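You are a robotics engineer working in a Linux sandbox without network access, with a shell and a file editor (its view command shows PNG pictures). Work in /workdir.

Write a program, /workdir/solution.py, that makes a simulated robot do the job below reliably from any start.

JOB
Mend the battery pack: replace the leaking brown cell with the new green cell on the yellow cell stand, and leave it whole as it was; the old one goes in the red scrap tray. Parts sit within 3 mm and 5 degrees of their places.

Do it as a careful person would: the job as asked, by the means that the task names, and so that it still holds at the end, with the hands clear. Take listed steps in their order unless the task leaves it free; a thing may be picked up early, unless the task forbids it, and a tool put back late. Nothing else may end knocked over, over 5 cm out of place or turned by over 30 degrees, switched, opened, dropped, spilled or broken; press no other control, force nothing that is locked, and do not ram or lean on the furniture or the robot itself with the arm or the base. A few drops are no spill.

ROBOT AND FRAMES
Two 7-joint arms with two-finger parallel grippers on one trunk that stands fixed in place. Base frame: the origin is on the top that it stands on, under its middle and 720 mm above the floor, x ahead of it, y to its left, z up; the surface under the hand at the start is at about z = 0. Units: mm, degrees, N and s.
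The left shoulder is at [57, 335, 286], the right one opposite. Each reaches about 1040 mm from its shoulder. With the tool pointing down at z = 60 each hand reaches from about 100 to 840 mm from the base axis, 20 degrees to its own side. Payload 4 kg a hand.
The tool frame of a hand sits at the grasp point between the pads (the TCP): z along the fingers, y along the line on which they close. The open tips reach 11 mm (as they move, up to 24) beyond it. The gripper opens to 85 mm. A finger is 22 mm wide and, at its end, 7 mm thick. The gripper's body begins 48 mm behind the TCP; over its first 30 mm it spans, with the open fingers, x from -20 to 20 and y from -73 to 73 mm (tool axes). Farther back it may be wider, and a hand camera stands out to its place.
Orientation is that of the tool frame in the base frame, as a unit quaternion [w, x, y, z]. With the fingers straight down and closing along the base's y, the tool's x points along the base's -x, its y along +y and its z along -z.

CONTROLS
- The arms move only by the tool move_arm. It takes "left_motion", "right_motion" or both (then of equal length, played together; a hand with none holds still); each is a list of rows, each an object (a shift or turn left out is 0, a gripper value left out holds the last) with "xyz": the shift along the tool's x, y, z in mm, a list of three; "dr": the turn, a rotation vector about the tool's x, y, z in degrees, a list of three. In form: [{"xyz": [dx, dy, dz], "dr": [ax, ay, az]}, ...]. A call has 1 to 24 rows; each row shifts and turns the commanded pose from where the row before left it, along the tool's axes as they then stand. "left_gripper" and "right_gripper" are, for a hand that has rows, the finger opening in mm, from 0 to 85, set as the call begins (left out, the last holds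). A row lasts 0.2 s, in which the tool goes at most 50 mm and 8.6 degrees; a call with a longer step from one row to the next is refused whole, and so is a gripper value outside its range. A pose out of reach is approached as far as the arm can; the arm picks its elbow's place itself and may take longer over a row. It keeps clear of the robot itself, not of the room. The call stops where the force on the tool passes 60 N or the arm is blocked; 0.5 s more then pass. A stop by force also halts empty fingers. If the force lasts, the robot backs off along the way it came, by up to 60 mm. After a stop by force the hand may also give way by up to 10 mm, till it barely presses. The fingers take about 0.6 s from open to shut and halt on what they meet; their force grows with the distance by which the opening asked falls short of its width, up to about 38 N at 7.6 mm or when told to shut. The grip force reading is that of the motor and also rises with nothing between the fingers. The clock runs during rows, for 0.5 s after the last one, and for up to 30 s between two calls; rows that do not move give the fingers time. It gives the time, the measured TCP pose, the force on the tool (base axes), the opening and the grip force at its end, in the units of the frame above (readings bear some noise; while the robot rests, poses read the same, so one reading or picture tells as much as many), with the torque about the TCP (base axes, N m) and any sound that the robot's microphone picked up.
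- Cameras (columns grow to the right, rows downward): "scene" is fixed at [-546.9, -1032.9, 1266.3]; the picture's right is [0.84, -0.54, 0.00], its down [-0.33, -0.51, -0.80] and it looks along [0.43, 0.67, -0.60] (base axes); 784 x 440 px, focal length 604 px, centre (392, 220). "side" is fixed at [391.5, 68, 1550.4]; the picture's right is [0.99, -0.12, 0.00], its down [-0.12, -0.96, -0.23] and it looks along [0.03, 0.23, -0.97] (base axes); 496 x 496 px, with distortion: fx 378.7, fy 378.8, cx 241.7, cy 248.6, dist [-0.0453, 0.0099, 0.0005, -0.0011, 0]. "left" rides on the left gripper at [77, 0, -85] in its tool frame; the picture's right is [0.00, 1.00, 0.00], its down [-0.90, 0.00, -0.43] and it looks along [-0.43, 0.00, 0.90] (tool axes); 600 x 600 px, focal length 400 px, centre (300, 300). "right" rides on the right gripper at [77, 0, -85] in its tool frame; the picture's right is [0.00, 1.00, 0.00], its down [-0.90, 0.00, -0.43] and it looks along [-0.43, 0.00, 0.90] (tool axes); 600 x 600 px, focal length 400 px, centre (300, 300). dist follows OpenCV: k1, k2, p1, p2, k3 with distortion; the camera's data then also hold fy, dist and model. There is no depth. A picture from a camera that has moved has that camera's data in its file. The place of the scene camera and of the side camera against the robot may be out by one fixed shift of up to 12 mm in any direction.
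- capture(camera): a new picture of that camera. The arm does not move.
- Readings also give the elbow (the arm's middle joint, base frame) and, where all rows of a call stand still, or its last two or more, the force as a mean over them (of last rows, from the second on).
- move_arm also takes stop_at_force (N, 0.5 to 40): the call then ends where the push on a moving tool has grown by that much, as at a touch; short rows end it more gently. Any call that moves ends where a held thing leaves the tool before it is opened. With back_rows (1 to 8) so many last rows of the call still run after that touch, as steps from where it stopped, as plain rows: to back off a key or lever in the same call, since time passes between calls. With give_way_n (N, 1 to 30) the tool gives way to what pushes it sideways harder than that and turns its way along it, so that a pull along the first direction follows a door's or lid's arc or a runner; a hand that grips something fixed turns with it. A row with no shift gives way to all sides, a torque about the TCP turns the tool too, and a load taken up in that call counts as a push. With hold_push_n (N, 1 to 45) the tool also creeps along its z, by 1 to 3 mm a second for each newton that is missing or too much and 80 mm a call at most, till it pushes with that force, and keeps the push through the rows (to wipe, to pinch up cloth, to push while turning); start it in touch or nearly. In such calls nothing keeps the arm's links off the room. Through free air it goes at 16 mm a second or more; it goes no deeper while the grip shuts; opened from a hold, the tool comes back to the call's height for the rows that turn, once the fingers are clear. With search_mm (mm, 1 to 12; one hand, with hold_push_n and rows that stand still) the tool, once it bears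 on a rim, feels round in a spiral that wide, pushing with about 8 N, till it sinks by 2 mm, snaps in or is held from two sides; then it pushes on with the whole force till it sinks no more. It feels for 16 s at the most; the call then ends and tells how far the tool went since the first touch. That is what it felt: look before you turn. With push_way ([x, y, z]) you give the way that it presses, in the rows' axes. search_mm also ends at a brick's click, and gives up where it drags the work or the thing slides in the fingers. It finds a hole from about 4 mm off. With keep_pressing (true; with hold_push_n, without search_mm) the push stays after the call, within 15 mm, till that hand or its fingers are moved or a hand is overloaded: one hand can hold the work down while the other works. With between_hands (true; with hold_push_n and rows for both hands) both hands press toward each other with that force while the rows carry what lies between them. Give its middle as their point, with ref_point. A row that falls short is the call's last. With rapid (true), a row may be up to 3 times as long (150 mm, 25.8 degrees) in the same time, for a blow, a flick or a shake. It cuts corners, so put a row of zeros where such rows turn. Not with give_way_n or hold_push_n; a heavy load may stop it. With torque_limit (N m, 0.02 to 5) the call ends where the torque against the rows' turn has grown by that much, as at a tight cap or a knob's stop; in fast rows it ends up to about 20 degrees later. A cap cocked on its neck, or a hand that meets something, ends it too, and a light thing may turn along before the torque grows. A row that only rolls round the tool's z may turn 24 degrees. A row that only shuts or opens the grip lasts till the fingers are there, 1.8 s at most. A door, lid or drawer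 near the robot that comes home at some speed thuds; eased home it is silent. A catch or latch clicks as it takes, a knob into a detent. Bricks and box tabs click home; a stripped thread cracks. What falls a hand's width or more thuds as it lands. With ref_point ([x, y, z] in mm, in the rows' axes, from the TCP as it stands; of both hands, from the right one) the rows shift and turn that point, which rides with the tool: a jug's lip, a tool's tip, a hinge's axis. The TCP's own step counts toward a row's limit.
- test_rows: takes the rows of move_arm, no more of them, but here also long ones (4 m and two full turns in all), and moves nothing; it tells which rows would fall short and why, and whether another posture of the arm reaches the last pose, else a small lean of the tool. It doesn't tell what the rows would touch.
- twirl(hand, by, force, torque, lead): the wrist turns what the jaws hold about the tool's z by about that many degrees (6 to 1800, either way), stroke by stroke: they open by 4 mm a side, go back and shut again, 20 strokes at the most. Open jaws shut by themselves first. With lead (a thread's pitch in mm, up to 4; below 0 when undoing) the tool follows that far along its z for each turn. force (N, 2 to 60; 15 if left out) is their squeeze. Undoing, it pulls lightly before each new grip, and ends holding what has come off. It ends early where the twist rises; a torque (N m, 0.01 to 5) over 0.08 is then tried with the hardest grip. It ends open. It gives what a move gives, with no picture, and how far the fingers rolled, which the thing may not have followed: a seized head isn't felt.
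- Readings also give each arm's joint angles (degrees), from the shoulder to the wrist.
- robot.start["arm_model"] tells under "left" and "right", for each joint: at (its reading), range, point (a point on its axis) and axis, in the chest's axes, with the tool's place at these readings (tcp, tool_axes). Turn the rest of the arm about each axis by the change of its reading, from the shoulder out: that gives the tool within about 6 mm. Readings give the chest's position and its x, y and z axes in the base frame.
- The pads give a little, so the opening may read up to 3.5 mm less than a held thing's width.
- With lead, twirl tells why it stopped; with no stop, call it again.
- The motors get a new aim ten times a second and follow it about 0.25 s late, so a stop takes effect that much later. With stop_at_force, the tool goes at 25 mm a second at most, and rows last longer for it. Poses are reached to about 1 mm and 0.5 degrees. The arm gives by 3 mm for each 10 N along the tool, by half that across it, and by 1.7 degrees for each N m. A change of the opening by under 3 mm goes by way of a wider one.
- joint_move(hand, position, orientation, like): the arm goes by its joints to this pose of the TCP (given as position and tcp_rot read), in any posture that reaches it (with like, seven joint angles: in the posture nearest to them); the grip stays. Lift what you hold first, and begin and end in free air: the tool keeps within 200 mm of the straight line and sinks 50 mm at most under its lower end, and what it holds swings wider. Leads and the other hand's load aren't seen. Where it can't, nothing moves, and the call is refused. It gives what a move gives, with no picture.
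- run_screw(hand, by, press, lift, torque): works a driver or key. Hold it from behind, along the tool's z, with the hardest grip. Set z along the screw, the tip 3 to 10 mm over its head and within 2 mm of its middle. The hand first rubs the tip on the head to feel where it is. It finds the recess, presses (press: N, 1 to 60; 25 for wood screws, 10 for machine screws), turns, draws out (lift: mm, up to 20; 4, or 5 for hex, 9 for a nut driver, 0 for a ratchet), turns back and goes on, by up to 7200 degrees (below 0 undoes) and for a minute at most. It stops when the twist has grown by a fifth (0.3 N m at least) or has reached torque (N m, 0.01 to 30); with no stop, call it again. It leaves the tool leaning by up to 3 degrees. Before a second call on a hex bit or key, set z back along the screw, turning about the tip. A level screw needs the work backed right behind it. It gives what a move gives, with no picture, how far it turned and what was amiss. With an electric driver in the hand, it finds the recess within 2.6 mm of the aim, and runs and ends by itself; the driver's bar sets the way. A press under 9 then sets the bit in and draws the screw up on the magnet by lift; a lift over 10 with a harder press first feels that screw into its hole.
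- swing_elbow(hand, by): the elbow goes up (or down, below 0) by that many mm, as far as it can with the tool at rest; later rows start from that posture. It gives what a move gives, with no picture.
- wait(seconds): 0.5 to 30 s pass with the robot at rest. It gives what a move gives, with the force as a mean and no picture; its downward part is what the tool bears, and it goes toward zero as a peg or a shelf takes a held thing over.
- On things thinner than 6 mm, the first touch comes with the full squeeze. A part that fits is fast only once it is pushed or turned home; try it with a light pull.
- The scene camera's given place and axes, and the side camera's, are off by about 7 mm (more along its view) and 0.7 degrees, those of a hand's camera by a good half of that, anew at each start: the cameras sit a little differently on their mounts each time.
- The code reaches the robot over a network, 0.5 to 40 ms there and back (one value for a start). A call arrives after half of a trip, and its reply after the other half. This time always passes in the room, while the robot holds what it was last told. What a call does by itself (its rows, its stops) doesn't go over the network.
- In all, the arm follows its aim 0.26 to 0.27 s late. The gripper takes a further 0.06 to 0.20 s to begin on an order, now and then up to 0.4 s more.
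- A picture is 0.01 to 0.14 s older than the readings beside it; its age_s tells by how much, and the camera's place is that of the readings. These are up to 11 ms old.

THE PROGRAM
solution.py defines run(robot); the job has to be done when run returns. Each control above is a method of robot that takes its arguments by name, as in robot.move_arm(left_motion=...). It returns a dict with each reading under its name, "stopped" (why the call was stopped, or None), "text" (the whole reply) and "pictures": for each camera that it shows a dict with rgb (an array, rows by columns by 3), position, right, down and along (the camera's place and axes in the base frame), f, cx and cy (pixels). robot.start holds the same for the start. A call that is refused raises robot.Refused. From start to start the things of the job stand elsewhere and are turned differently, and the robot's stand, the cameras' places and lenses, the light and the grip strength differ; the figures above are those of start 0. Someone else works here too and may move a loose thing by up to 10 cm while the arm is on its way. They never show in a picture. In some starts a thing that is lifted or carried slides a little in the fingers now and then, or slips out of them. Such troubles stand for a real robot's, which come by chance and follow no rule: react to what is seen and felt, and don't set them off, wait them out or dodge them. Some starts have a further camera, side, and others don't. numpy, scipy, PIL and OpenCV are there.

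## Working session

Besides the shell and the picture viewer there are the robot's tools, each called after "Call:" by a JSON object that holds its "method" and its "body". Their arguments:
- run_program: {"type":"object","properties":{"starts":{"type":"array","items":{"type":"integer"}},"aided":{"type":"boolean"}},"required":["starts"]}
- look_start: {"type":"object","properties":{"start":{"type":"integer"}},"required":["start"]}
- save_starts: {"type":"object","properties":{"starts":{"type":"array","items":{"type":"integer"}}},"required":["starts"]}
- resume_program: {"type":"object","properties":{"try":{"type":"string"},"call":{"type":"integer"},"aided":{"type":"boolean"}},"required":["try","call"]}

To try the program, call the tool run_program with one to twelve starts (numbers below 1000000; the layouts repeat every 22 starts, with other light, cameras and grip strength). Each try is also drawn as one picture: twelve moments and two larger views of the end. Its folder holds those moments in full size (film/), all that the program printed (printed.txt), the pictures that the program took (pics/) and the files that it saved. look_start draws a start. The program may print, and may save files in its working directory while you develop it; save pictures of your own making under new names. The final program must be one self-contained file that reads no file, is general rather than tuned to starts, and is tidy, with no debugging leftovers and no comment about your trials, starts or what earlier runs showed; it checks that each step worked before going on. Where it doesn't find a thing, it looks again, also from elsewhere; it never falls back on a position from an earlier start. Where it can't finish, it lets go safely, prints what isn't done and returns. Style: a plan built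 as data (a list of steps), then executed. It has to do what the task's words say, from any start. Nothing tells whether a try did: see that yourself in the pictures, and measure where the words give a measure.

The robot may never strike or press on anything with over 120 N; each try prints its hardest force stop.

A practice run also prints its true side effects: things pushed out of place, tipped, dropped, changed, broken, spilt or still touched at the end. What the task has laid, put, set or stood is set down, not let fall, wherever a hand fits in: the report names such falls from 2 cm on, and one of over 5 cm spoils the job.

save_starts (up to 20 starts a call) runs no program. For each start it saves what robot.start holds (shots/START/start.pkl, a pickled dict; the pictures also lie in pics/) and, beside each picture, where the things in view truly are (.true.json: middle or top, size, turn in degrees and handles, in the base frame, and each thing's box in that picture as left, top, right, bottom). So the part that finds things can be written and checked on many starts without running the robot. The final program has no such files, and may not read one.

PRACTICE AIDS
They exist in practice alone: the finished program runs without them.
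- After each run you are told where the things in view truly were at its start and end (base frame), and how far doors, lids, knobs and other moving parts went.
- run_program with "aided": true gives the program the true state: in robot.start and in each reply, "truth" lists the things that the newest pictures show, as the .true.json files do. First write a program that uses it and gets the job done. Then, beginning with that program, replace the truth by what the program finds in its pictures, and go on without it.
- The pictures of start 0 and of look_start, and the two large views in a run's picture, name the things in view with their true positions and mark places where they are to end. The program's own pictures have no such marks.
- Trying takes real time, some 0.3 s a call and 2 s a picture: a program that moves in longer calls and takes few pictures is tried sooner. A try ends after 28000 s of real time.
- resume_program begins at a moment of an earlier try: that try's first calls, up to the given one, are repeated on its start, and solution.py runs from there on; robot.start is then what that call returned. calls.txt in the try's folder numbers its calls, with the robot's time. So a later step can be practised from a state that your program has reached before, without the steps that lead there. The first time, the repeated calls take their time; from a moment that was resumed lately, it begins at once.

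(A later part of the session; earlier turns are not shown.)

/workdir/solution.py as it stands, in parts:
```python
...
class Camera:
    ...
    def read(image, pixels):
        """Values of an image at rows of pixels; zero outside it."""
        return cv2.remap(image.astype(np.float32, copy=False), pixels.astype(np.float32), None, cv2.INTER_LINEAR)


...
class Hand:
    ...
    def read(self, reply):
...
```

View /workdir/runs/046_start2260/film.png

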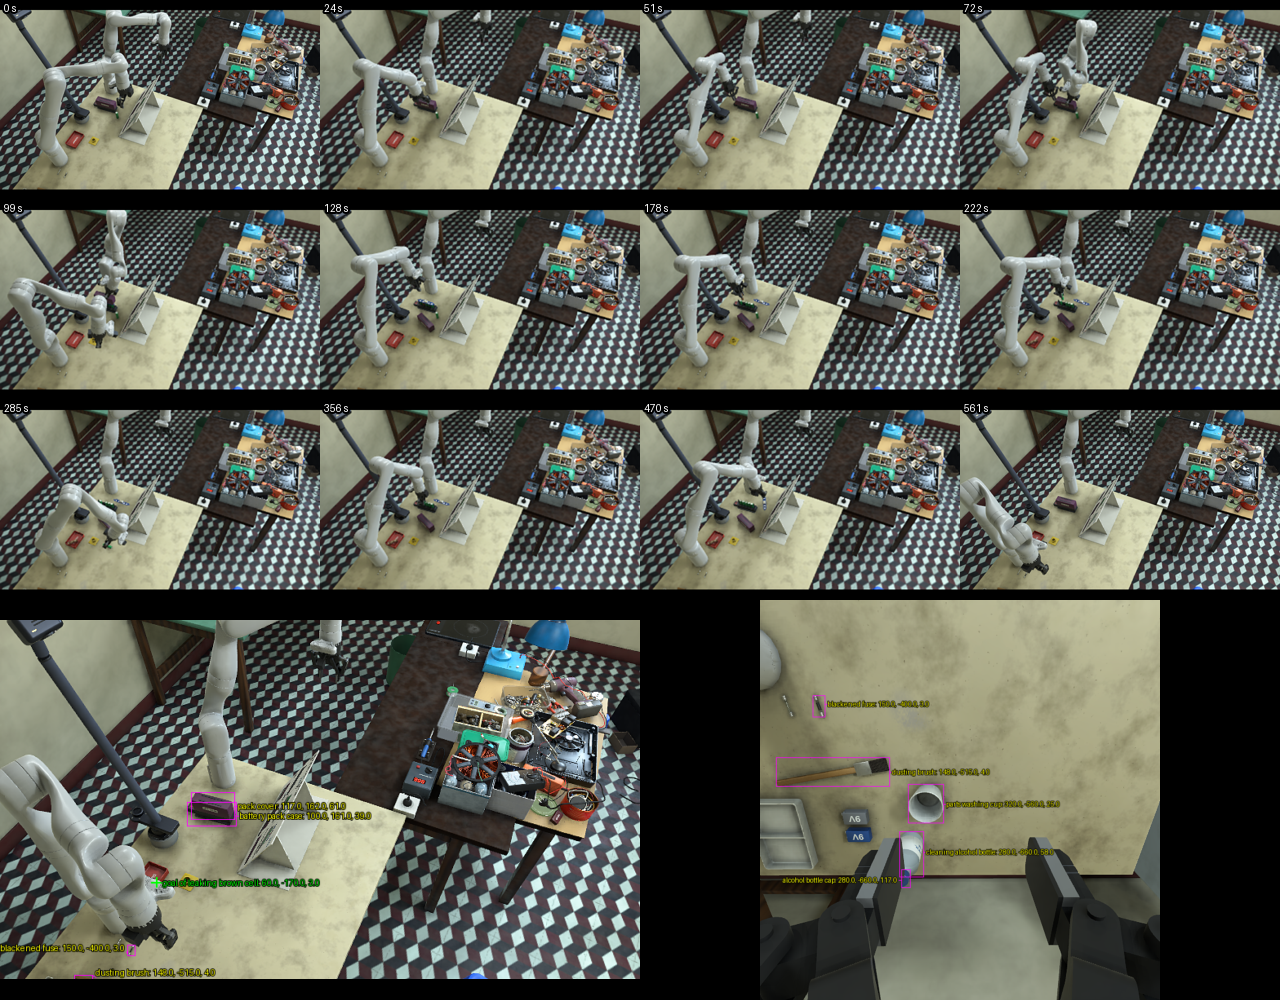

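```bash
cd /workdir && cat dev/build.sh && dev/build.sh && wc -l solution.py src/*.py && awk 'length>120' solution.py | wc -l && python3 -c "import ast;ast.parse(open('solution.py').read())" && sed -n 1,420p solution.py
```

```text
#!/bin/bash
# build.sh [extra dev files]
cd /workdir; cat src/p0_head.py src/p1_geo.py src/p2_things.py src/p3_vision.py src/p4_motion.py src/p5_job.py "$@" > solution.py
  2093 solution.py
    33 src/p0_head.py
   213 src/p1_geo.py
   199 src/p2_things.py
   260 src/p3_vision.py
   419 src/p4_motion.py
   969 src/p5_job.py
  4186 total
0
"""Mend the battery pack: swap the leaking brown cell for the new green one.

One hand holds the pack down by its nose while the other pulls the cover off. The right hand does the
rest, guided by its camera: board off, old cell into the tray, new cell in, board on, cover on.

Lengths are in mm, angles in degrees, forces in N. A pose is a 4 x 4 matrix in the base frame.
"""
import contextlib
import functools
import itertools
from dataclasses import dataclass

import cv2
import numpy as np
from scipy.sparse.csgraph import dijkstra
from scipy.spatial.transform import Rotation

inv = np.linalg.inv
norm = np.linalg.norm


class Trouble(Exception):
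    """A step did not go as expected."""


class NoWay(Trouble):
    """An arm cannot get to where it should."""


class NoGrasp(Trouble):
    """The fingers cannot get at a thing."""


# ---------------------------------------------------------------- poses

def shift(x=0.0, y=0.0, z=0.0):
    pose = np.eye(4)
    pose[:3, 3] = x, y, z
    return pose


def turn(x=0.0, y=0.0, z=0.0):
    """The pose that turns by this rotation vector."""
    pose = np.eye(4)
    pose[:3, :3] = Rotation.from_rotvec([x, y, z], degrees=True).as_matrix()
    return pose


def flat(x, y, yaw, z=0.0):
    return shift(x, y, z) @ turn(z=yaw)


def step_of(values):
    return shift(*values[:3]) @ turn(*values[3:])


def pose_from(origin, axes):
    """The pose with this origin and these x, y and z axes, which may be a little out of square."""
    pose = shift(*origin)
    pose[:3, :3] = Rotation.from_matrix(np.transpose(axes)).as_matrix()
    return pose


def frame_at(origin, y, up=(0, 0, 1)):
    """The pose with this origin and this y axis whose z is nearest to up."""
    axes = np.array([np.cross(y, up), y, np.cross(np.cross(y, up), y)])
    pose = shift(*origin)
    pose[:3, :3] = axes.T / norm(axes, axis=1)
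    return pose


def turn_of(pose):
    return Rotation.from_matrix(pose[..., :3, :3]).as_rotvec(degrees=True)


def yaw_of(pose):
    return np.degrees(np.arctan2(pose[1, 0], pose[0, 0]))


def place(pose, points):
    """Points of a body (m x 3) at one pose or at many."""
    return np.asarray(points, float) @ np.swapaxes(pose[..., :3, :3], -1, -2) + pose[..., None, :3, 3]


def apart(a, b):
    """Distance and angle between two poses."""
    return norm(a[:3, 3] - b[:3, 3]), norm(turn_of(inv(a) @ b))


def wrap(angle):
    return (angle + 180.0) % 360.0 - 180.0


FINGERS_DOWN = turn(y=180)


# ---------------------------------------------------------------- the arms

def tip_reach(gap):
    """How far the finger tips reach beyond the TCP at this opening."""
    return np.interp(gap, [0, 20, 42, 60, 85], [24.2, 24.0, 22.0, 19.0, 11.0])


def hand_spheres(gap):
    """Spheres (x, y, z, radius) that cover the hand and the wrist, in the tool frame."""
    tip, half = tip_reach(gap), gap / 2
    knuckles = np.linspace((half + 23, tip - 51), (np.interp(gap, [0, 42], [53, 59]), -63 - 0.28 * gap), 3)
    spheres = []
    for side, edge in itertools.product((-1, 1), (-1, 1)):
        spheres += [((11.5 - radius) * edge, side * (half + radius - 1.5), tip - back, radius)
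                    for back, radius in ((5, 5.5), (15, 6.5), (26, 8))]
        spheres += [(4 * edge, side * (half + 11), tip - 40, 12), (5 * edge, side * (half + 17), tip - 60, 15)]
        spheres += [(5 * edge, side * y, z, 12) for y, z in knuckles]
    for side in (-1, 1):
        spheres += [(0, side * (half / 2 + 24), -72, 21), (82, side * 9, -96, 20), (60, side * 28, -151, 24)]
        spheres += [(-40, side * 7, -back, 19) for back in (91, 111)]
    spheres += [(0, 0, -68, 21), (55, 0, -118, 20)] + [(0, 0, -back, 43) for back in range(105, 300, 35)]
    return np.array(spheres, float)


def spin(axis, angles):
    """Rotation matrices about one axis."""
    cross = np.cross(np.eye(3), axis)
    angles = np.radians(angles)[:, None, None]
    return np.eye(3) + np.sin(angles) * cross + (1 - np.cos(angles)) * (cross @ cross)


class Arm:
    """Kinematics of one arm, from the robot's own model. Works on many postures at once."""

    def __init__(self, start, hand):
        model = start['arm_model'][hand]
        chest = pose_from(start['chest position'], start['chest axes'])
        self.limits = np.array(model['range'])
        self.points = place(chest, model['point'])
        self.axes = np.array(model['axis']) @ chest[:3, :3].T
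        self.axes /= norm(self.axes, axis=1, keepdims=True)
        self.tool = chest @ pose_from(model['tcp'], model['tool_axes'])
        tool, points, axes = self.forward(-np.array([model['at']]))
        self.tool, self.points, self.axes = tool[0], points[0], axes[0]
        self.signs = np.sign(self.axes.sum(1))
        self.shoulder = np.r_[self.points[0, :2], self.points[1, 2]]
        self.column = rod(self.shoulder * (1, 1, 0), self.shoulder, 55)

    def forward(self, q):
        """Tool poses, and a point and the axis of each joint."""
        frame = np.tile(np.eye(4), (len(q), 1, 1))
        joint = frame.copy()
        points, axes = [], []
        for point, axis, angles in zip(self.points, self.axes, np.transpose(q)):
            points.append(frame[:, :3, :3] @ point + frame[:, :3, 3])
            axes.append(frame[:, :3, :3] @ axis)
            joint[:, :3, :3] = spin(axis, angles)
            joint[:, :3, 3] = point - joint[:, :3, :3] @ point
            frame = frame @ joint
        return frame @ self.tool, np.stack(points, 1), np.stack(axes, 1)

    def follow(self, q, poses, rounds=6):
        """The postures nearest to q that reach the poses, and whether they do."""
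        q = np.array(q, float)
        for _ in range(rounds):
            tool, points, axes = self.forward(q)
            miss = np.hstack([(poses - tool)[:, :3, 3] / 300, np.radians(turn_of(poses @ inv(tool)))])
            rates = np.concatenate([np.cross(axes, tool[:, None, :3, 3] - points) / 300, axes], 2)
            square = rates.transpose(0, 2, 1) @ rates + 1e-4 * np.eye(6)
            q += np.degrees(rates @ np.linalg.solve(square, miss[..., None]))[..., 0].clip(-20, 20)
        return q, norm(miss, axis=1) < 0.005

    def postures(self, poses, swing):
        """Elbow-up postures for the poses, the elbow swung aside by so many degrees."""
        upper, fore, hand = np.diff([*self.points[1::2, 2], self.tool[2, 3]])
        reach = poses[:, :3, 3] - hand * poses[:, :3, 2] - self.shoulder
        span = norm(reach, axis=1, keepdims=True).clip(upper - fore + 1, upper + fore - 1)
        line = reach / norm(reach, axis=1, keepdims=True)
        aside = np.cross([0, 0, 1], line)
        aside /= norm(aside, axis=1, keepdims=True) + 1e-9
        swing = np.radians(np.reshape(swing, (-1, 1)))
        out = np.cos(swing) * np.cross(line, aside) + np.sin(swing) * aside
        along = (upper ** 2 - fore ** 2 + span ** 2) / (2 * span)
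        elbow = along * line + np.sqrt(upper ** 2 - along ** 2) * out
        hinge = np.cross(out, line)
        upper_arm = np.stack([np.cross(hinge, elbow / upper), hinge, elbow / upper], 2)
        bend = np.degrees(np.arccos((span[:, 0] ** 2 - upper ** 2 - fore ** 2) / (2 * upper * fore)))
        forearm = upper_arm @ spin(np.array([0, 1, 0]), bend)
        wrist = forearm.transpose(0, 2, 1) @ poses[:, :3, :3] @ self.tool[:3, :3].T
        q = np.c_[self.ball_joint(upper_arm, 2), bend, self.ball_joint(wrist, 0)] * self.signs
        q, reached = self.follow(q, poses, 4)
        return wrap(q), reached

    @staticmethod
    def ball_joint(turns, least):
        """Angles about z, y and z that make these turns, the one numbered least within 90."""
        first = np.arctan2(turns[:, 1, 2], turns[:, 0, 2])
        last = np.arctan2(turns[:, 2, 1], -turns[:, 2, 0])
        angles = np.degrees(np.c_[first, np.arccos(turns[:, 2, 2].clip(-1, 1)), last])
        other = wrap(angles * [1, -1, 1] + [180, 0, 180])
        return np.where(np.abs(angles[:, [least]]) > 90, other, angles)

    def room(self, q):
        """Degrees left to the nearest joint limit; the elbow counts threefold."""
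        left = np.minimum(q - self.limits[:, 0], self.limits[:, 1] - q)
        return (left * [1, 1, 1, 3, 1, 1, 1]).min(-1)

    def spheres(self, q, gap):
        """Centres and radii of spheres over the upper arm (8), the forearm (7) and the hand."""
        tool, points, _ = self.forward(q)
        shoulder, elbow, wrist = points[:, 1:2], points[:, 3:4], points[:, 5:6]
        upper = shoulder + (elbow - shoulder) * np.linspace(0, 1, 8)[:, None]
        fore = elbow + (wrist - elbow) * np.linspace(0, 1, 8)[1:, None]
        hand = hand_spheres(gap)
        radii = np.r_[58, [52] * 6, 58, [48] * 6, 52, hand[:, 3]]
        return np.concatenate([upper, fore, place(tool, hand[:, :3])], 1), radii


# ---------------------------------------------------------------- obstacles

def box(pose, low, high):
    """Distance function of a box."""
    low, high, back = np.array(low, float), np.array(high, float), inv(pose)

    def distance(points):
        over = np.abs(points @ back[:3, :3].T + back[:3, 3] - (low + high) / 2) - (high - low) / 2
        return norm(over.clip(0), axis=-1) + over.max(-1).clip(None, 0)
    return distance


def rod(a, b, radius):
    """Distance function of a rod with round ends."""
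    a, line = np.array(a, float), np.subtract(b, a)

    def distance(points):
        share = ((points - a) @ line / (line @ line)).clip(0, 1)
        return norm(points - a - share[..., None] * line, axis=-1) - radius
    return distance


def balls(centres, radii):
    """Distance function of a set of spheres."""
    def distance(points):
        square = (points ** 2).sum(-1)[..., None] - 2 * points @ centres.T + (centres ** 2).sum(-1)
        return (np.sqrt(square.clip(0)) - radii).min(-1)
    return distance


TRUNK = [rod((0, 0, 0), (0, 0, 55), 54), box(np.eye(4), (-112, -25, 90), (72, 25, 110)),
         rod((-25, 0, 110), (-150, 0, 700), 25), rod((-150, 0, 720), (-130, 0, 800), 65)]


# ---------------------------------------------------------------- the things

def lattice(low, high, spacing=1e3):
    """Points that fill a box; by default just its corners."""
    lines = [np.linspace(a, b, int(np.ceil((b - a) / spacing)) + 1) for a, b in zip(low, high)]
    return np.array(list(itertools.product(*lines)))


def rounded(low, high, radius):
    """Points on the corners of a box with round edges."""
    ways = lattice((-2, -2, -2), (2, 2, 2), 1)
    ways = ways[np.abs(ways).max(1) == 2]
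    middle, half = np.add(low, high) / 2, np.subtract(high, low) / 2
    return middle + np.sign(ways + 1e-6) * (half - radius) + radius * ways / norm(ways, axis=1, keepdims=True)


def drum(radius, *heights, x=0.0):
    """Points on the rims of an upright cylinder."""
    angles = np.radians(np.arange(0, 360, 12))
    return np.array([(x + radius * np.cos(a), radius * np.sin(a), z) for z in heights for a in angles])


def turned(pose, step, span=360):
    return [turn(z=yaw) @ pose for yaw in np.arange(0, span, step)]


@dataclass(eq=False)
class Thing:
    """A thing on the bench. Its frame lies in the middle of its underside, x along it (of a cell, z)."""
    name: str
    colours: tuple              # it is found by the first; the others may be taken for other things
    patches: list               # convex pieces as (colour, points), later ones over earlier ones
    blocks: list                # boxes (low, high) to keep clear of
    rests: list                 # the ways in which it can lie on the table, one for each outline
    least: int = 40             # so many points of its outline have to be seen
    width: float = 0.0          # of a part that is handled: between the fingers
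    mark: np.ndarray = None     # points of its top that have another colour than its underside
    grips: list = ()            # to take it once fallen: (cost, point, line of closing, width, depth of the tips)
    seat: np.ndarray = None     # its pose in the pack
    fitted: bool = False        # whether it is there
    pose: np.ndarray = None     # None while it is fitted, held or lost
    last_pose: np.ndarray = None
    view: object = None         # the picture in which it was last found
    misses: int = 0             # grasps of it that have failed in a row

    @property
    def is_cell(self):
        return 'cell' in self.name

    @property
    def crispness(self):
        """How much of its outline shows at best: crust breaks that of the old cell."""
        return 0.75 if self.name == 'old cell' else 1

    @property
    def looks(self):
        """Its patches; for a cell also those that it shows when glare whitens the rim of its top."""
        return [self.patches] + [self.patches[:-1] + [('white', drum(8.7, 65.2))]] * self.is_cell

    @property
    def flip(self):
        """Turns it upside down where it is."""
        return shift(z=self.points()[:, 2].max()) @ turn(x=180)

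    @property
    def ends(self):
        return [(0, 0, 0), (0, 0, CELL_LENGTH)] if self.is_cell else [(-60, 0, 0), (60, 0, 0)]

    def points(self, spacing=1e3):
        return np.vstack([lattice(low, high, spacing) for low, high in self.blocks])

    def bottom(self, pose):
        return place(pose, self.points())[:, 2].min()

    def middle(self, pose):
        return place(pose, self.points()).mean(0)

    def nearest_rest(self, pose):
        """The way of lying that is most like the pose, and by how many degrees the pose is tilted against it."""
        alike = [abs(pose[2, :3]) @ abs(rest[2, :3]) for rest in self.rests]
        return self.rests[np.argmax(alike)], np.degrees(np.arccos(min(max(alike), 1)))

    def is_perched(self, pose):
        """Whether the pose is clearly higher or more tilted than one on the table."""
        rest, tilt = self.nearest_rest(pose)
        return self.bottom(pose) > -5 and (self.middle(pose)[2] - self.middle(rest)[2] > 5 or tilt > 11.5)

    def laid(self, pose):
        """A part on the table along x: a cell on its side, another part with the same side up as at this pose."""
        if self.is_cell:
            return LYING
        pose = turn(z=-yaw_of(pose)) @ turn(*turn_of(pose))
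        return shift(z=-self.bottom(pose)) @ pose

    def offset(self, pose, other):
        """How far the ends of the thing are apart between the two poses."""
        return norm(place(pose, self.ends) - place(other, self.ends), axis=1).max()

    def likeness(self, pose):
        """How well the pose agrees with the last one in which way is up and, less so, in heading."""
        if self.last_pose is None:
            return pose[2, 2]
        return (self.last_pose[:3, :3] * pose[:3, :3]).sum(0) @ (0 if self.is_cell else 0.5, 0, 1)

    def odds(self, pose):
        """How likely the pose is in itself: things seldom lie tilted, and seldom turn."""
        return (1 + 0.25 * self.likeness(pose)) * (0.8 if self.nearest_rest(pose)[1] > 2 else 1)

    def twins(self, pose):
        """The poses that give a part the same outline: either way up, each with the heading most like the last."""
        if not self.width:
            return [pose]
        ways_up = [UPRIGHT] + [self.flip] * (self.name != 'board')
        return [max((pose @ way @ turn(z=yaw) for yaw in (0, 180)), key=self.likeness) for way in ways_up]

    def solids(self):
        return [box(self.pose, *block) for block in self.blocks]


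UPRIGHT = np.eye(4)
CELL_LENGTH = 65.0
LYING = shift(z=9) @ turn(y=90) @ shift(z=-CELL_LENGTH / 2)
WELLS = [shift(23.0 * number, 0, 4) for number in range(-2, 3)]
NOSE_TOP = shift(96, 0, 25)
TRAY_FLOOR = 3.0
LEAFLET_LEAN = 28.8

CASE_PATCHES = [('dark', rounded((-73, -29, 0), (73, 29, 6), 2)), ('dark', lattice((-73, -20.7, 0), (73, 20.7, 30))),
                ('dark', rounded((66, -18, 0), (108, 18, 25), 4)),
                *[('red', lattice((x - 1.15, -13, 25.5), (x + 1.15, 13, 25.5))) for x in (84, 90, 96)],
                (None, lattice((-66, -9, 30), (66, 9, 70)))]
CASE_BLOCKS = [((-73, -29, 0), (73, 29, 6)), ((-73, -21, 0), (73, 21, 36)), ((73, -18, 0), (108, 18, 26)),
               ((-66, -9, 0), (66, 9, 78))]


TRUNK_PIECES = [drum(58, 0, 90), lattice((-116, -33, 88), (80, 33, 114), 30),
                np.vstack([drum(30, height, x=-0.212 * height) for height in range(110, 700, 20)])]


def make_cover():
    shell = np.maximum(rounded((-73.1, -20.8, -9), (73.1, 20.8, 60), 1), (-99, -99, 0))
    rails = [rounded((-45, y - 2.1, 59.5), (45, y + 2.1, 64), 0.5) for y in (-12, 12)]
    rests = [UPRIGHT, shift(z=20.8) @ turn(x=90), shift(z=73.1) @ turn(y=90)]
    grips = [(0, (x, 0, 15), (0, 1, 0), 42, 14) for x in (-52, 52)]
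    grips += [(0, (x, 0, 30), (0, 0, 1), 60, 2) for x in (-63, 63)]
    return Thing('cover', ('purple', 'dark'), [('purple', shell), *[('not purple', rail) for rail in rails]],
                 [((-73, -21, 0), (73, 21, 64))], [pose for rest in rests for pose in turned(rest, 10, 180)],
                 60, 42, lattice((-40, -12, 63), (40, 12, 63), 24), grips, shift(z=30), True)


def make_board():
    patches = [('blue', lattice((-56.7, -12, 0), (56.7, 12, 1.5))), ('blue', drum(6.3, 0, 1.8, x=-63)),
               ('blue', drum(6.3, 0, 1.8, x=63)), (None, lattice((-13, -8, 2), (13, 8, 14)))]
    upside_down, on_edge = shift(z=14) @ turn(x=180), shift(z=12) @ turn(x=108)
    rests = turned(UPRIGHT, 10, 180) + turned(upside_down, 10, 180) + turned(on_edge, 10)
    grips = [grip for x in (-44, 44) for grip in ((0, (x, 0, 1), (0, 1, 0), 24, 10), (5, (x, 0, 1), (0, 0, 1), 2, 3))]
    return Thing('board', ('blue',), patches, [((-69, -12, 0), (69, 12, 2)), ((-13, -8, 0), (13, 8, 14))], rests,
                 35, 16, lattice((-10, -5, 14), (10, 5, 14), 3), grips, shift(z=69), True)


def make_cell(name, colour, fitted):
    patches = [(colour, np.vstack([drum(9, 0.8, 64.4), drum(8.2, 0, 65)])), (None, drum(13, 65)),
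               ('white', drum(7.5, 65.4))]
    grips = [(cost, (0, 0, z), spun[:3, 1], 18, 7)
             for cost, z in ((0, 42), (20, 57), (30, 8)) for spun in turned(UPRIGHT, 30, 180)]
    grips.append((40, (0, 0, CELL_LENGTH / 2), (0, 0, 1), CELL_LENGTH, 7))
    return Thing(name, (colour,), patches, [((-9, -9, 0), (9, 9, CELL_LENGTH))], [UPRIGHT] + turned(LYING, 15, 180),
                 14, 18, drum(4, CELL_LENGTH), grips, fitted=fitted)


def make_things():
    tray = np.vstack([drum(5.5, 0, 24) + corner for corner in lattice((-49.5, -34.5, 0), (49.5, 34.5, 0))])
```

```bash
cd /workdir && sed -n 420,860p solution.py
```

```text
    tray = np.vstack([drum(5.5, 0, 24) + corner for corner in lattice((-49.5, -34.5, 0), (49.5, 34.5, 0))])
    tray_walls = [((-55, y - 2.5, 0), (55, y + 2.5, 24)) for y in (-37.5, 37.5)]
    tray_walls += [((x - 2.5, -40, 0), (x + 2.5, 40, 24)) for x in (-52.5, 52.5)]
    sheet = lattice((0, -211, 0), (0, 211, 303))
    foot = place(turn(y=-LEAFLET_LEAN), lattice((0, -211, 0), (191, 211, 0)))
    things = [
        Thing('leaflet', ('paper', 'purple', 'green', 'blue', 'red', 'dark'), [('paper', foot), ('paper', sheet)],
              [((-8, -218, 0), (depth, 218, 310)) for depth in (4, 175)],
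              turned(turn(z=-40) @ turn(y=LEAFLET_LEAN), 10, 81)),
        Thing('pack', (), [], [], turned(UPRIGHT, 10), 90),
        Thing('tray', ('red',), [('red', tray)],
              tray_walls + [((-55, -40, 0), (55, 40, TRAY_FLOOR))], turned(UPRIGHT, 10, 180)),
        Thing('stand', ('yellow',), [('yellow', rounded((-28, -28, 0), (28, 28, 4), 2))],
              [((-28, -28, 0), (28, 28, 5)), ((-13, -13, 0), (13, 13, 20))], turned(UPRIGHT, 10, 90)),
        make_cover(), make_board(), make_cell('old cell', 'brown', True), make_cell('new cell', 'green', False)]
    return {thing.name: thing for thing in things}


def dress(pack, cover, board):
    """Gives the pack the look and the bulk that it has with the parts now fitted."""
    pack.colours = ('purple', 'red') if cover.fitted else ('dark', 'green', 'brown', 'red')
    pack.patches, pack.blocks = list(CASE_PATCHES), list(CASE_BLOCKS)
    top = cover if cover.fitted else board
    if top.fitted:
        pack.patches += [(colour, place(top.seat, points)) for colour, points in top.patches]
        pack.blocks += [place(top.seat, block) for block in top.blocks]


# ---------------------------------------------------------------- seeing

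HUES = {  # hue, its spread, least saturation
    'purple': (10, 36, 0.18), 'red': (-35, 13, 0.35), 'brown': (-60, 14, 0.4),
    'yellow': (-86, 12, 0.55), 'green': (-172, 35, 0.35), 'blue': (117, 25, 0.45)}
TABLE_TINT = (0.035, -0.19)
BRIDGES = {'blue': 50}      # the handle of the board parts its blue in two


def colour_maps(rgb):
    """For each colour, how surely each pixel has it (0 to 1). The table sets the white balance."""
    red, green, blue = np.log(cv2.GaussianBlur(rgb, (0, 0), 0.8) + 6).transpose(2, 0, 1)
    warm, cold, light = red - green, blue - (red + green) / 2, (red + green + blue) / 3
    pale = (np.abs(warm) < 0.25) & (cold > -0.6) & (light > np.percentile(light, 50))
    table = pale & (np.abs(cold - np.percentile(cold[pale], 20)) < 0.06)
    warm = warm - np.median(warm[table]) + TABLE_TINT[0]
    cold = cold - np.median(cold[table]) + TABLE_TINT[1]
    light = light - np.median(light[table])
    strength, hue = np.hypot(warm, cold), np.degrees(np.arctan2(cold, warm))
    margins = {name: np.minimum(strength - least, np.radians(spread - np.abs(wrap(hue - middle))) * strength * 2)
               for name, (middle, spread, least) in HUES.items()}
    off_tint = np.abs(warm - TABLE_TINT[0])
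    margins['table'] = np.minimum.reduce([0.12 - off_tint, -0.1 - cold, cold + 0.45, light + 0.9]) * 3
    margins['paper'] = np.minimum((0.1 - strength) * 3, light + 0.8)
    margins['dark'] = np.minimum.reduce([cold - 0.13 * light - 0.02, (-0.3 - light) / 2, 0.35 - strength])
    margins['white'] = np.minimum(0.25 - strength, light + 1.1)
    margins.update({'not ' + name: -margins[name] for name in ('purple', 'blue', 'brown')}, **{'not green': warm + 0.2})
    maps = {name: (0.5 + margin * 5).clip(0, 1).astype(np.float32) for name, margin in margins.items()}
    for change, size in ((cv2.MORPH_OPEN, 3), (cv2.MORPH_CLOSE, 15)):   # fringes of red go, the crust is filled in
        disc = cv2.getStructuringElement(cv2.MORPH_ELLIPSE, (size, size))
        maps['brown'] = cv2.morphologyEx(maps['brown'], change, disc)
    return maps


def mount_of(picture, tool):
    """The pose of a hand camera in the tool frame, as its picture gives it."""
    return inv(tool) @ pose_from(picture['position'], [picture['right'], picture['down'], picture['along']])


def finger_points(gap):
    """Convex pieces of the gripper as its camera sees it, in the tool frame."""
    tip, half = tip_reach(gap), gap / 2
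    pieces = [lattice((-20, -70, -56), (18, 70, -53), 15)]
    for side in (-1, 1):
        pieces.append(lattice((-12, half, tip - 40), (12, half + 9, tip + 1)) * (1, side, 1))
        links = [lattice((-14, half + 1, tip - 55), (14, half + 18, tip - 38)),
                 lattice((-18, half / 2 + 10, -56), (18, half / 2 + 50, -52))]
        pieces.append(np.vstack(links) * (1, side, 1))
    return pieces


class Camera:
    """A hand camera at one pose of the tool."""

    def __init__(self, picture, tool, mount, gap):
        self.tool, self.pose = tool, tool @ mount
        self.size = np.array(picture['rgb'].shape[:2])
        self.focal, self.centre = picture['f'], np.array([picture['cx'], picture['cy']]) - 0.5
        self.free = ~self.paint([place(tool, piece) for piece in finger_points(gap)])

    def hide(self, thing, pose):
        boxes = [lattice(np.subtract(low, 1), np.add(high, 1)) for low, high in thing.blocks]
        self.free &= ~self.paint([place(pose, corners) for corners in boxes])

    def project(self, points, camera=None):
        seen = place(inv(self.pose if camera is None else camera), points)
        return self.centre + self.focal * seen[..., :2] / seen[..., 2:].clip(5)

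    def ground(self, pixel, height):
        """The point at that height which the pixel shows."""
        ray = self.pose[:3, :3] @ np.r_[(pixel - self.centre) / self.focal, 1]
        return self.pose[:3, 3] + ray * (height - self.pose[2, 3]) / min(ray[2], -0.1)

    def paint(self, pieces, shrink=1):
        """The pixels that these convex pieces cover."""
        mask = np.zeros(self.size // shrink, np.uint8)
        for points in pieces:
            points = points[(points - self.pose[:3, 3]) @ self.pose[:3, 2] > 8]
            if len(points) > 2:
                cv2.fillConvexPoly(mask, cv2.convexHull((self.project(points) / shrink).round().astype(np.int32)), 1)
        return mask > 0

    @staticmethod
    def read(image, pixels):
        """Values of an image at rows of pixels; zero outside it."""
        return cv2.remap(image.astype(np.float32, copy=False), pixels.astype(np.float32), None, cv2.INTER_LINEAR)


class View(Camera):
    """One picture of a hand camera."""

    def __init__(self, picture, tool, mount, gap, calibrated=True):
        super().__init__(picture, tool, mount, gap)
        self.calibrated = calibrated
        self.rgb = picture['rgb'].astype(np.float32)
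        self.maps = colour_maps(self.rgb)

    def share_of(self, colour, points):
        """How much of that colour the picture has at these points."""
        return self.read(self.maps[colour], self.project(points)[None]).mean()

    def outline(self, points):
        """Points along the outline of a convex piece, with the outward way at each in the picture."""
        pixels = self.project(points).astype(np.float32)
        order = cv2.convexHull(pixels, returnPoints=False)[:, 0]
        order = np.r_[order, order[0]]
        sides = np.diff(pixels[order], axis=0)
        lengths = norm(sides, axis=1) + 1e-6
        ends = np.r_[0, np.cumsum(lengths)]
        marks = np.arange(1, ends[-1], max(3, ends[-1] / 240))
        side = np.searchsorted(ends, marks) - 1
        share = ((marks - ends[side]) / lengths[side])[:, None]
        outward = (sides[:, ::-1] * (1, -1) / lengths[:, None])[side]
        return points[order[side]] * (1 - share) + points[order[side + 1]] * share, outward

    def edges(self, patches, pose, reach):
        """Where the picture shows the outlines of the patches, within so many pixels of where they should be.

        Gives rows of: the point on the thing, the outward way, the pixel found and its weight (0 if none).
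        """
        def hidden(colour, points):
            """Whether this is a flat marking that faces away."""
            sight = (inv(pose) @ self.pose)[:3, 3] - points.mean(0)
            return colour != patches[0][0] and np.ptp(points[:, 2]) < 5 and sight[2] < 0.2 * norm(sight)

        patches = [patch for patch in patches if not hidden(*patch)]
        found = [np.zeros((0, 8))]
        pieces = [place(pose, points) for _, points in patches]
        steps = np.arange(-reach - 3, reach + 3.1, 0.5)
        for number, (colour, _) in enumerate(patches):
            if colour is None:
                continue
            over = [piece for other, piece in enumerate(pieces)
                    if other != number and (other > number or patches[other][0] == colour)]
            points, outward = self.outline(pieces[number])
            if not len(points):
                continue
            pixels = self.project(points)
            beside = pixels[:, None] + outward[:, None] * np.array([-3, 0, 3])[:, None]
            shown = (self.read(self.free, beside).min(1) > 0.9) & (self.read(self.paint(over), beside)[:, 2] < 0.1)
            lines = pixels[:, None] + outward[:, None] * steps[:, None]
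            aside = outward[:, None, ::-1] * (1, -1)
            inside, shades = (np.mean([self.read(image, lines + aside * k) for k in (-1, 0, 1)], 0)
                              for image in (self.maps[colour], self.rgb))
            drop = (inside[:, :-8] - inside[:, 8:])[:, 2:-2] * (self.read(self.free, lines)[:, 8:-4] > 0.9)
            slope = norm(shades[:, 2:] - shades[:, :-2], axis=2)
            best = (drop * slope[:, 5:-5] ** 0.5 / (1 + (steps[6:-6] / reach) ** 2)).argmax(1)
            rows, window = np.arange(len(best))[:, None], best[:, None] + np.arange(-3, 4)
            peak = slope[rows, window + 5]
            peak = (peak - peak.max(1, keepdims=True) / 2).clip(0) + 1e-6
            offset = (peak * steps[window + 6]).sum(1) / peak.sum(1)
            weight = (drop[rows[:, 0], best] > 0.4) * (peak.max(1) / 6).clip(0.2, 1)
            found.append(np.c_[place(inv(pose), points), outward, pixels + outward * offset[:, None], weight][shown])
        return np.vstack(found)

    def blobs(self, colour, usable, shrink):
        """The largest patches of that colour, each filled out to its hull, in a picture shrunk so many times."""
        mask = (cv2.medianBlur(self.maps[colour], 3) > 0.5)[::shrink, ::shrink] & usable
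        bridge = int(BRIDGES.get(colour, 24) * self.focal / self.pose[2, 3] / shrink)
        labels = cv2.connectedComponents(cv2.dilate(mask.astype(np.uint8), np.ones((bridge, bridge))))[1] * mask
        sizes = np.bincount(labels[mask], minlength=1)
        for label in np.argsort(-sizes)[:4]:
            if sizes[label] * shrink ** 2 >= 40:
                hull = cv2.convexHull(np.argwhere(labels == label)[:, ::-1].astype(np.int32))
                yield (cv2.fillConvexPoly(np.zeros(mask.shape, np.uint8), hull, 1) > 0) & usable

    def guesses(self, thing, usable, perched=False):
        """Rough poses at which the thing covers a blob of its colour, on the table or else perched on something."""
        pieces, caps = ([points for colour, points in thing.patches if colour == wanted]
                        for wanted in (thing.colours[0], 'white'))
        middle, size = np.vstack(pieces).mean(0, keepdims=True), np.ptp(np.vstack(pieces), axis=0).max()
        shrink = int(np.clip(size * self.focal / self.pose[2, 3] / (90 if perched else 30), 1, 4))
        usable, eye = usable[::shrink, ::shrink], self.pose[:3, 3]

        def cover(pose, parts=pieces):
            return self.paint([place(pose, points) for points in parts], shrink) & usable

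        def overlap(pose, blob):
            """A white cap may be missing from the blob, as the rim round it is thin."""
            covered = cover(pose)
            return np.count_nonzero(covered & blob) / np.count_nonzero(covered & ~cover(pose, caps) | blob)

        def spot(pixels, height):
            return self.ground(np.argwhere(pixels).mean(0)[::-1] * shrink, height)

        def laid_on(blob, pose):
            centre = place(pose, middle)[0]
            target = spot(blob, centre[2])
            pose = shift(*(target - centre)) @ pose
            for _ in range(2):
                if cover(pose).any():
                    pose = shift(*(target - spot(cover(pose), centre[2]))) @ pose
            nearer = np.clip(1 - np.sqrt(cover(pose).sum() / blob.sum()), 0, 0.5) * perched
            return shift(*(eye - target) * nearer) @ pose

        def polished(pose, blob):
            best = overlap(pose, blob)
            for scale in (8, 8, 4, 4, 2, 2, 1) * (1 + perched):
                centre = place(pose, middle)[0]
                moves = np.diag([size / 120] * 3 + [1.0] * 3)
                moves[2, :3] = (eye - centre) / 200
                moves = moves[range(6) if perched else [0, 1, 5]] * scale
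                for move in [*moves, *-moves]:
                    tried = shift(*centre) @ step_of(move) @ shift(*-centre) @ pose
                    best, pose = max((best, pose), (overlap(tried, blob), tried), key=lambda item: item[0])
            return best, pose

        found = []
        for blob in self.blobs(thing.colours[0], usable, shrink):
            laid = sorted((laid_on(blob, rest) for rest in thing.rests), key=lambda pose: -overlap(pose, blob))
            for best, pose in (polished(pose, blob) for pose in laid[:6 if perched else 4]):
                if best > 0.45:
                    found += [twin for twin in thing.twins(pose) if all(max(apart(twin, other)) > 3 for other in found)]
        return found


@dataclass
class Match:
    pose: np.ndarray
    mount: np.ndarray   # what the camera's pose has to be corrected by
    share: float        # of the outline in view that was found in its place
    count: int          # of the points so found

    @property
    def merit(self):
        return self.share * self.count


def fit(views, patches, pose, frame, slack, mount_slack=0.0, reaches=(16, 8, 4, 3)):
    """Moves the patches till their outlines lie on the edges in the pictures.

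    slack tells how far they may shift along and turn about the axes of the frame, mount_slack the same of the camera.
    """
    start, cameras = inv(frame) @ pose, [view.pose for view in views]

    def poses(values):
        return frame @ step_of(values[:6] * slack) @ start, step_of(values[6:] * mount_slack)

    def misses(values):
        pose, mount = poses(values)
        return np.concatenate([
            ((view.project(place(pose, rows[:, :3]), camera @ mount) - rows[:, 5:7]) * rows[:, 3:5]).sum(1)
            for view, camera, rows in zip(views, cameras, edges)])

    values, mount = np.zeros(12), np.eye(4)
    for reach in reaches:
        edges = [view.edges(patches, pose, reach) for view in views]
        weights = np.vstack(edges)[:, 7]
        for _ in range(4):
            miss = misses(values)
            rates = np.transpose([misses(values + 1e-3 * unit) - miss for unit in np.eye(12)]) * 1e3
            trust = weights / (1 + (miss * 5 / reach) ** 2)
            values -= np.linalg.solve(rates.T * trust @ rates + np.eye(12), rates.T * trust @ miss + values)
        pose, mount = poses(values)
        for view, camera in zip(views, cameras):
            view.pose = camera @ mount
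    good = (weights > 0) & (np.abs(misses(values)) < 1.5)
    return Match(pose, mount, good.sum() / max(len(good), 1), good.sum())


# ---------------------------------------------------------------- moving

SWINGS = np.array([-50, -30, -15, 0, 15, 30, 50])
STILL = [{'xyz': [0, 0, 0]}]
TOUCH = 3.5
BLOCKED = 1e4
BATCH = 200         # postures checked at once, to bound the memory
BENCH = np.array([(-85, -500), (750, 440)])
SCATTERS = [        # how high and how wide the postures of a roadmap are strewn, round by round
    (50, 30), (60, 90), (120, 50), (100, 150), (220, 80), (350, 100), (150, 120), (300, 200), (80, 40), (400, 150)]
IN_FINGERS = np.array([5, 0.3, 5, 0.3, 6, 0.3])
SINKING = np.array([0.1, 0.02, 5, 0.02, 0.2, 0.02])
SINKS = [(0, -depth, 0) for depth in range(0, 21, 4)]       # x, z, tilt
SLIDES = [(0, 0, 0), (0, 7, 0), (0, 14, 0), (-7, 3, 0), (7, 3, 0), (0, 3, -9), (0, 3, 9), (0, 8, -25), (0, 8, 25)]


def nearest(solids, points):
    return functools.reduce(np.minimum, (solid(points) for solid in solids))


def above(pose, height):
    return shift(z=height) @ pose


def descents(poses, height):
    """Paths that come straight down to the poses."""
    return np.stack([above(poses, height), poses], 1)


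def opening(width):
    return width + 14


def held_as(thing, hold):
    """A cell is round, so its frame is spun till its y lies along the tool's y; if held by its ends, along x."""
    across = hold[1 if abs(hold[1, 2]) < 0.7 else 0]
    return hold @ turn(z=np.degrees(np.arctan2(-across[0], across[1]))) if thing.is_cell else hold


def exposure(points):
    """How bad a fall from these points would be: from high up, or near the edges of the bench."""
    inside = np.minimum(points[..., :2] - BENCH[0], BENCH[1] - points[..., :2]).min(-1)
    return (points[..., 2] - 90).clip(0) / 25 + (170 - inside).clip(0) / 50


class Roadmap:
    """Postures between a hand's present one and its goal. The legs between them are checked as they are needed."""

    def __init__(self, hand, goal):
        self.hand, self.nodes, self.prices = hand, np.array([hand.q, goal]), np.full((2, 2), np.nan)
        self.ends, self.end_room = self.places(self.nodes), hand.room(self.nodes)

    def places(self, q):
        return self.hand.arm.forward(q)[0][:, :3, 3]

    def tolls(self, q):
        """What a unit of way costs at these postures."""
        if not self.hand.load:
            return np.ones(len(q))
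        return 1 + exposure(place(self.hand.arm.forward(q)[0] @ self.hand.hold, self.hand.load.points()).mean(1))

    def grow(self, height, spread, count=40):
        """Adds clear postures that are scattered over the direct way, up to that high above it."""
        hand, chance = self.hand, self.hand.chance
        shares = np.linspace(-0.3, 1.3, count)[:, None].clip(0, 1)
        q = self.nodes[0] + (self.nodes[1] - self.nodes[0]) * shares
        poses = hand.arm.forward(q)[0]
        poses[::2, :3, 3] = self.ends[0] + (self.ends[1] - self.ends[0]) * shares[::2]
        poses[:, :3, 3] += chance.uniform((-spread, -spread, 0), (spread, spread, height), (count, 3))
        tilts = Rotation.from_rotvec(chance.normal(0, spread / 600, (count, 3)))
        poses[:, :3, :3] = tilts.as_matrix() @ poses[:, :3, :3]
        q, reached = hand.arm.follow(q + chance.normal(0, spread / 8, q.shape), poses, 8)
        self.nodes = np.vstack([self.nodes, q[reached & (hand.arm.room(q) > 3) & (hand.room(q) > 8)]])
        self.prices = np.pad(self.prices, (0, len(self.nodes) - len(self.prices)), constant_values=np.nan)

    def price(self, a, b, length):
        """The price of a leg. 20 mm of room are wanted all along; near the ends, what the ends have will do."""
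        if self.hand.was_refused(a, b):
            return BLOCKED
        q = np.linspace(a, b, int(norm(a - b) / 2.5) + 3)
        away = norm(self.places(q)[:, None] - self.ends, axis=2)
        wanted = np.minimum(20, (self.end_room - 1 + away / 5).min(1))
        lack = (wanted - self.hand.room(q)).clip(0)
        return BLOCKED if (lack > wanted.clip(0) * 0.7 + 1).any() else 1 + length * self.tolls(q).mean() + lack.max()

    def lengths(self, nodes):
        places = self.places(nodes)
        return np.abs(nodes[:, None] - nodes).max(2) / 20 + norm(places[:, None] - places, axis=2) / 100

    def cheapest(self, among, neighbours=8):
        """The price and the stops of the best way over these nodes, each leg leading to one of the nearest."""
        nodes, pairs = self.nodes[among], np.ix_(among, among)
        lengths, tolls, prices = self.lengths(nodes), self.tolls(nodes), self.prices[pairs]
        near = lengths.argsort(1).argsort(1) <= neighbours
        hopes = np.where(near | near.T, 1 + lengths * (tolls[:, None] + tolls) / 2, BLOCKED)
        while True:
            totals, before = dijkstra(np.where(np.isnan(prices), hopes, prices), indices=0, return_predecessors=True)
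            path = [1]
            while path[0] != 0:
                path.insert(0, before[path[0]])
            unchecked = [(a, b) for a, b in zip(path, path[1:]) if np.isnan(prices[a, b])]
            if not unchecked or totals[1] >= BLOCKED:
                self.prices[pairs] = prices
                return totals[1], among[path]
            for a, b in unchecked:
                prices[a, b] = prices[b, a] = self.price(nodes[a], nodes[b], lengths[a, b])

    def route(self):
        """Postures by way of which the arm gets to the goal, or None. The longer it seeks, the less choosy it gets."""
        least = 3 + self.lengths(self.nodes)[0, 1] * self.tolls(self.nodes).mean()
        best = self.cheapest(np.arange(2))
        for count, (height, spread) in enumerate(SCATTERS):
            if best[0] < least * (1.1 + 0.15 * count):
                break
            self.grow(height, spread)
            stops = self.cheapest(np.arange(len(self.nodes)))[1]
            best = min(best, self.cheapest(np.r_[0, 1, stops[1:-1]], len(stops)), key=lambda way: way[0])
        return self.nodes[best[1][1:]] if best[0] < BLOCKED else None


class Hand:
    """One arm with its gripper and its camera."""

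    def __init__(self, robot, side, obstacles):
        self.robot, self.side, self.obstacles = robot, side, obstacles
        self.arm = Arm(robot.start, side)
        self.other = None
        self.load, self.hold = None, None       # the thing in the fingers, and its pose in the tool frame
        self.width = 0.0                        # of the load between the fingers
        self.attitude = UPRIGHT                 # how the load was turned when it was taken
        self.sure_hold = True                   # till the load fails to go where it should
        self.goal, self.shunned = None, []      # the posture last made for, and those that led to trouble
        self.refused = []
        self.chance = np.random.default_rng(0)
        self.read(robot.start)
        self.aim = self.pose
        self.picture = robot.start['pictures'][side]
        self.mount, self.calibrated = mount_of(self.picture, self.pose), False

    def read(self, reply):
        w, x, y, z = reply[self.side + '_tcp_rot']
        self.pose = shift(*reply[self.side + '_position'])
        self.pose[:3, :3] = Rotation.from_quat([x, y, z, w]).as_matrix()
        self.q = np.array(reply[self.side + '_joint angles'])
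        self.gap = reply[self.side + '_finger_gap']
        self.force = np.array(reply.get(self.side + '_mean force', reply[self.side + '_ft_force']))
        self.reply = reply

    def look(self):
        """Takes a picture. A load is measured in it, as it may have slid in the fingers, and then masked."""
        picture = self.robot.capture(camera=self.side)['pictures'][self.side]
        view = View(picture, self.pose, self.mount, self.gap, self.calibrated)
        if self.load:
```

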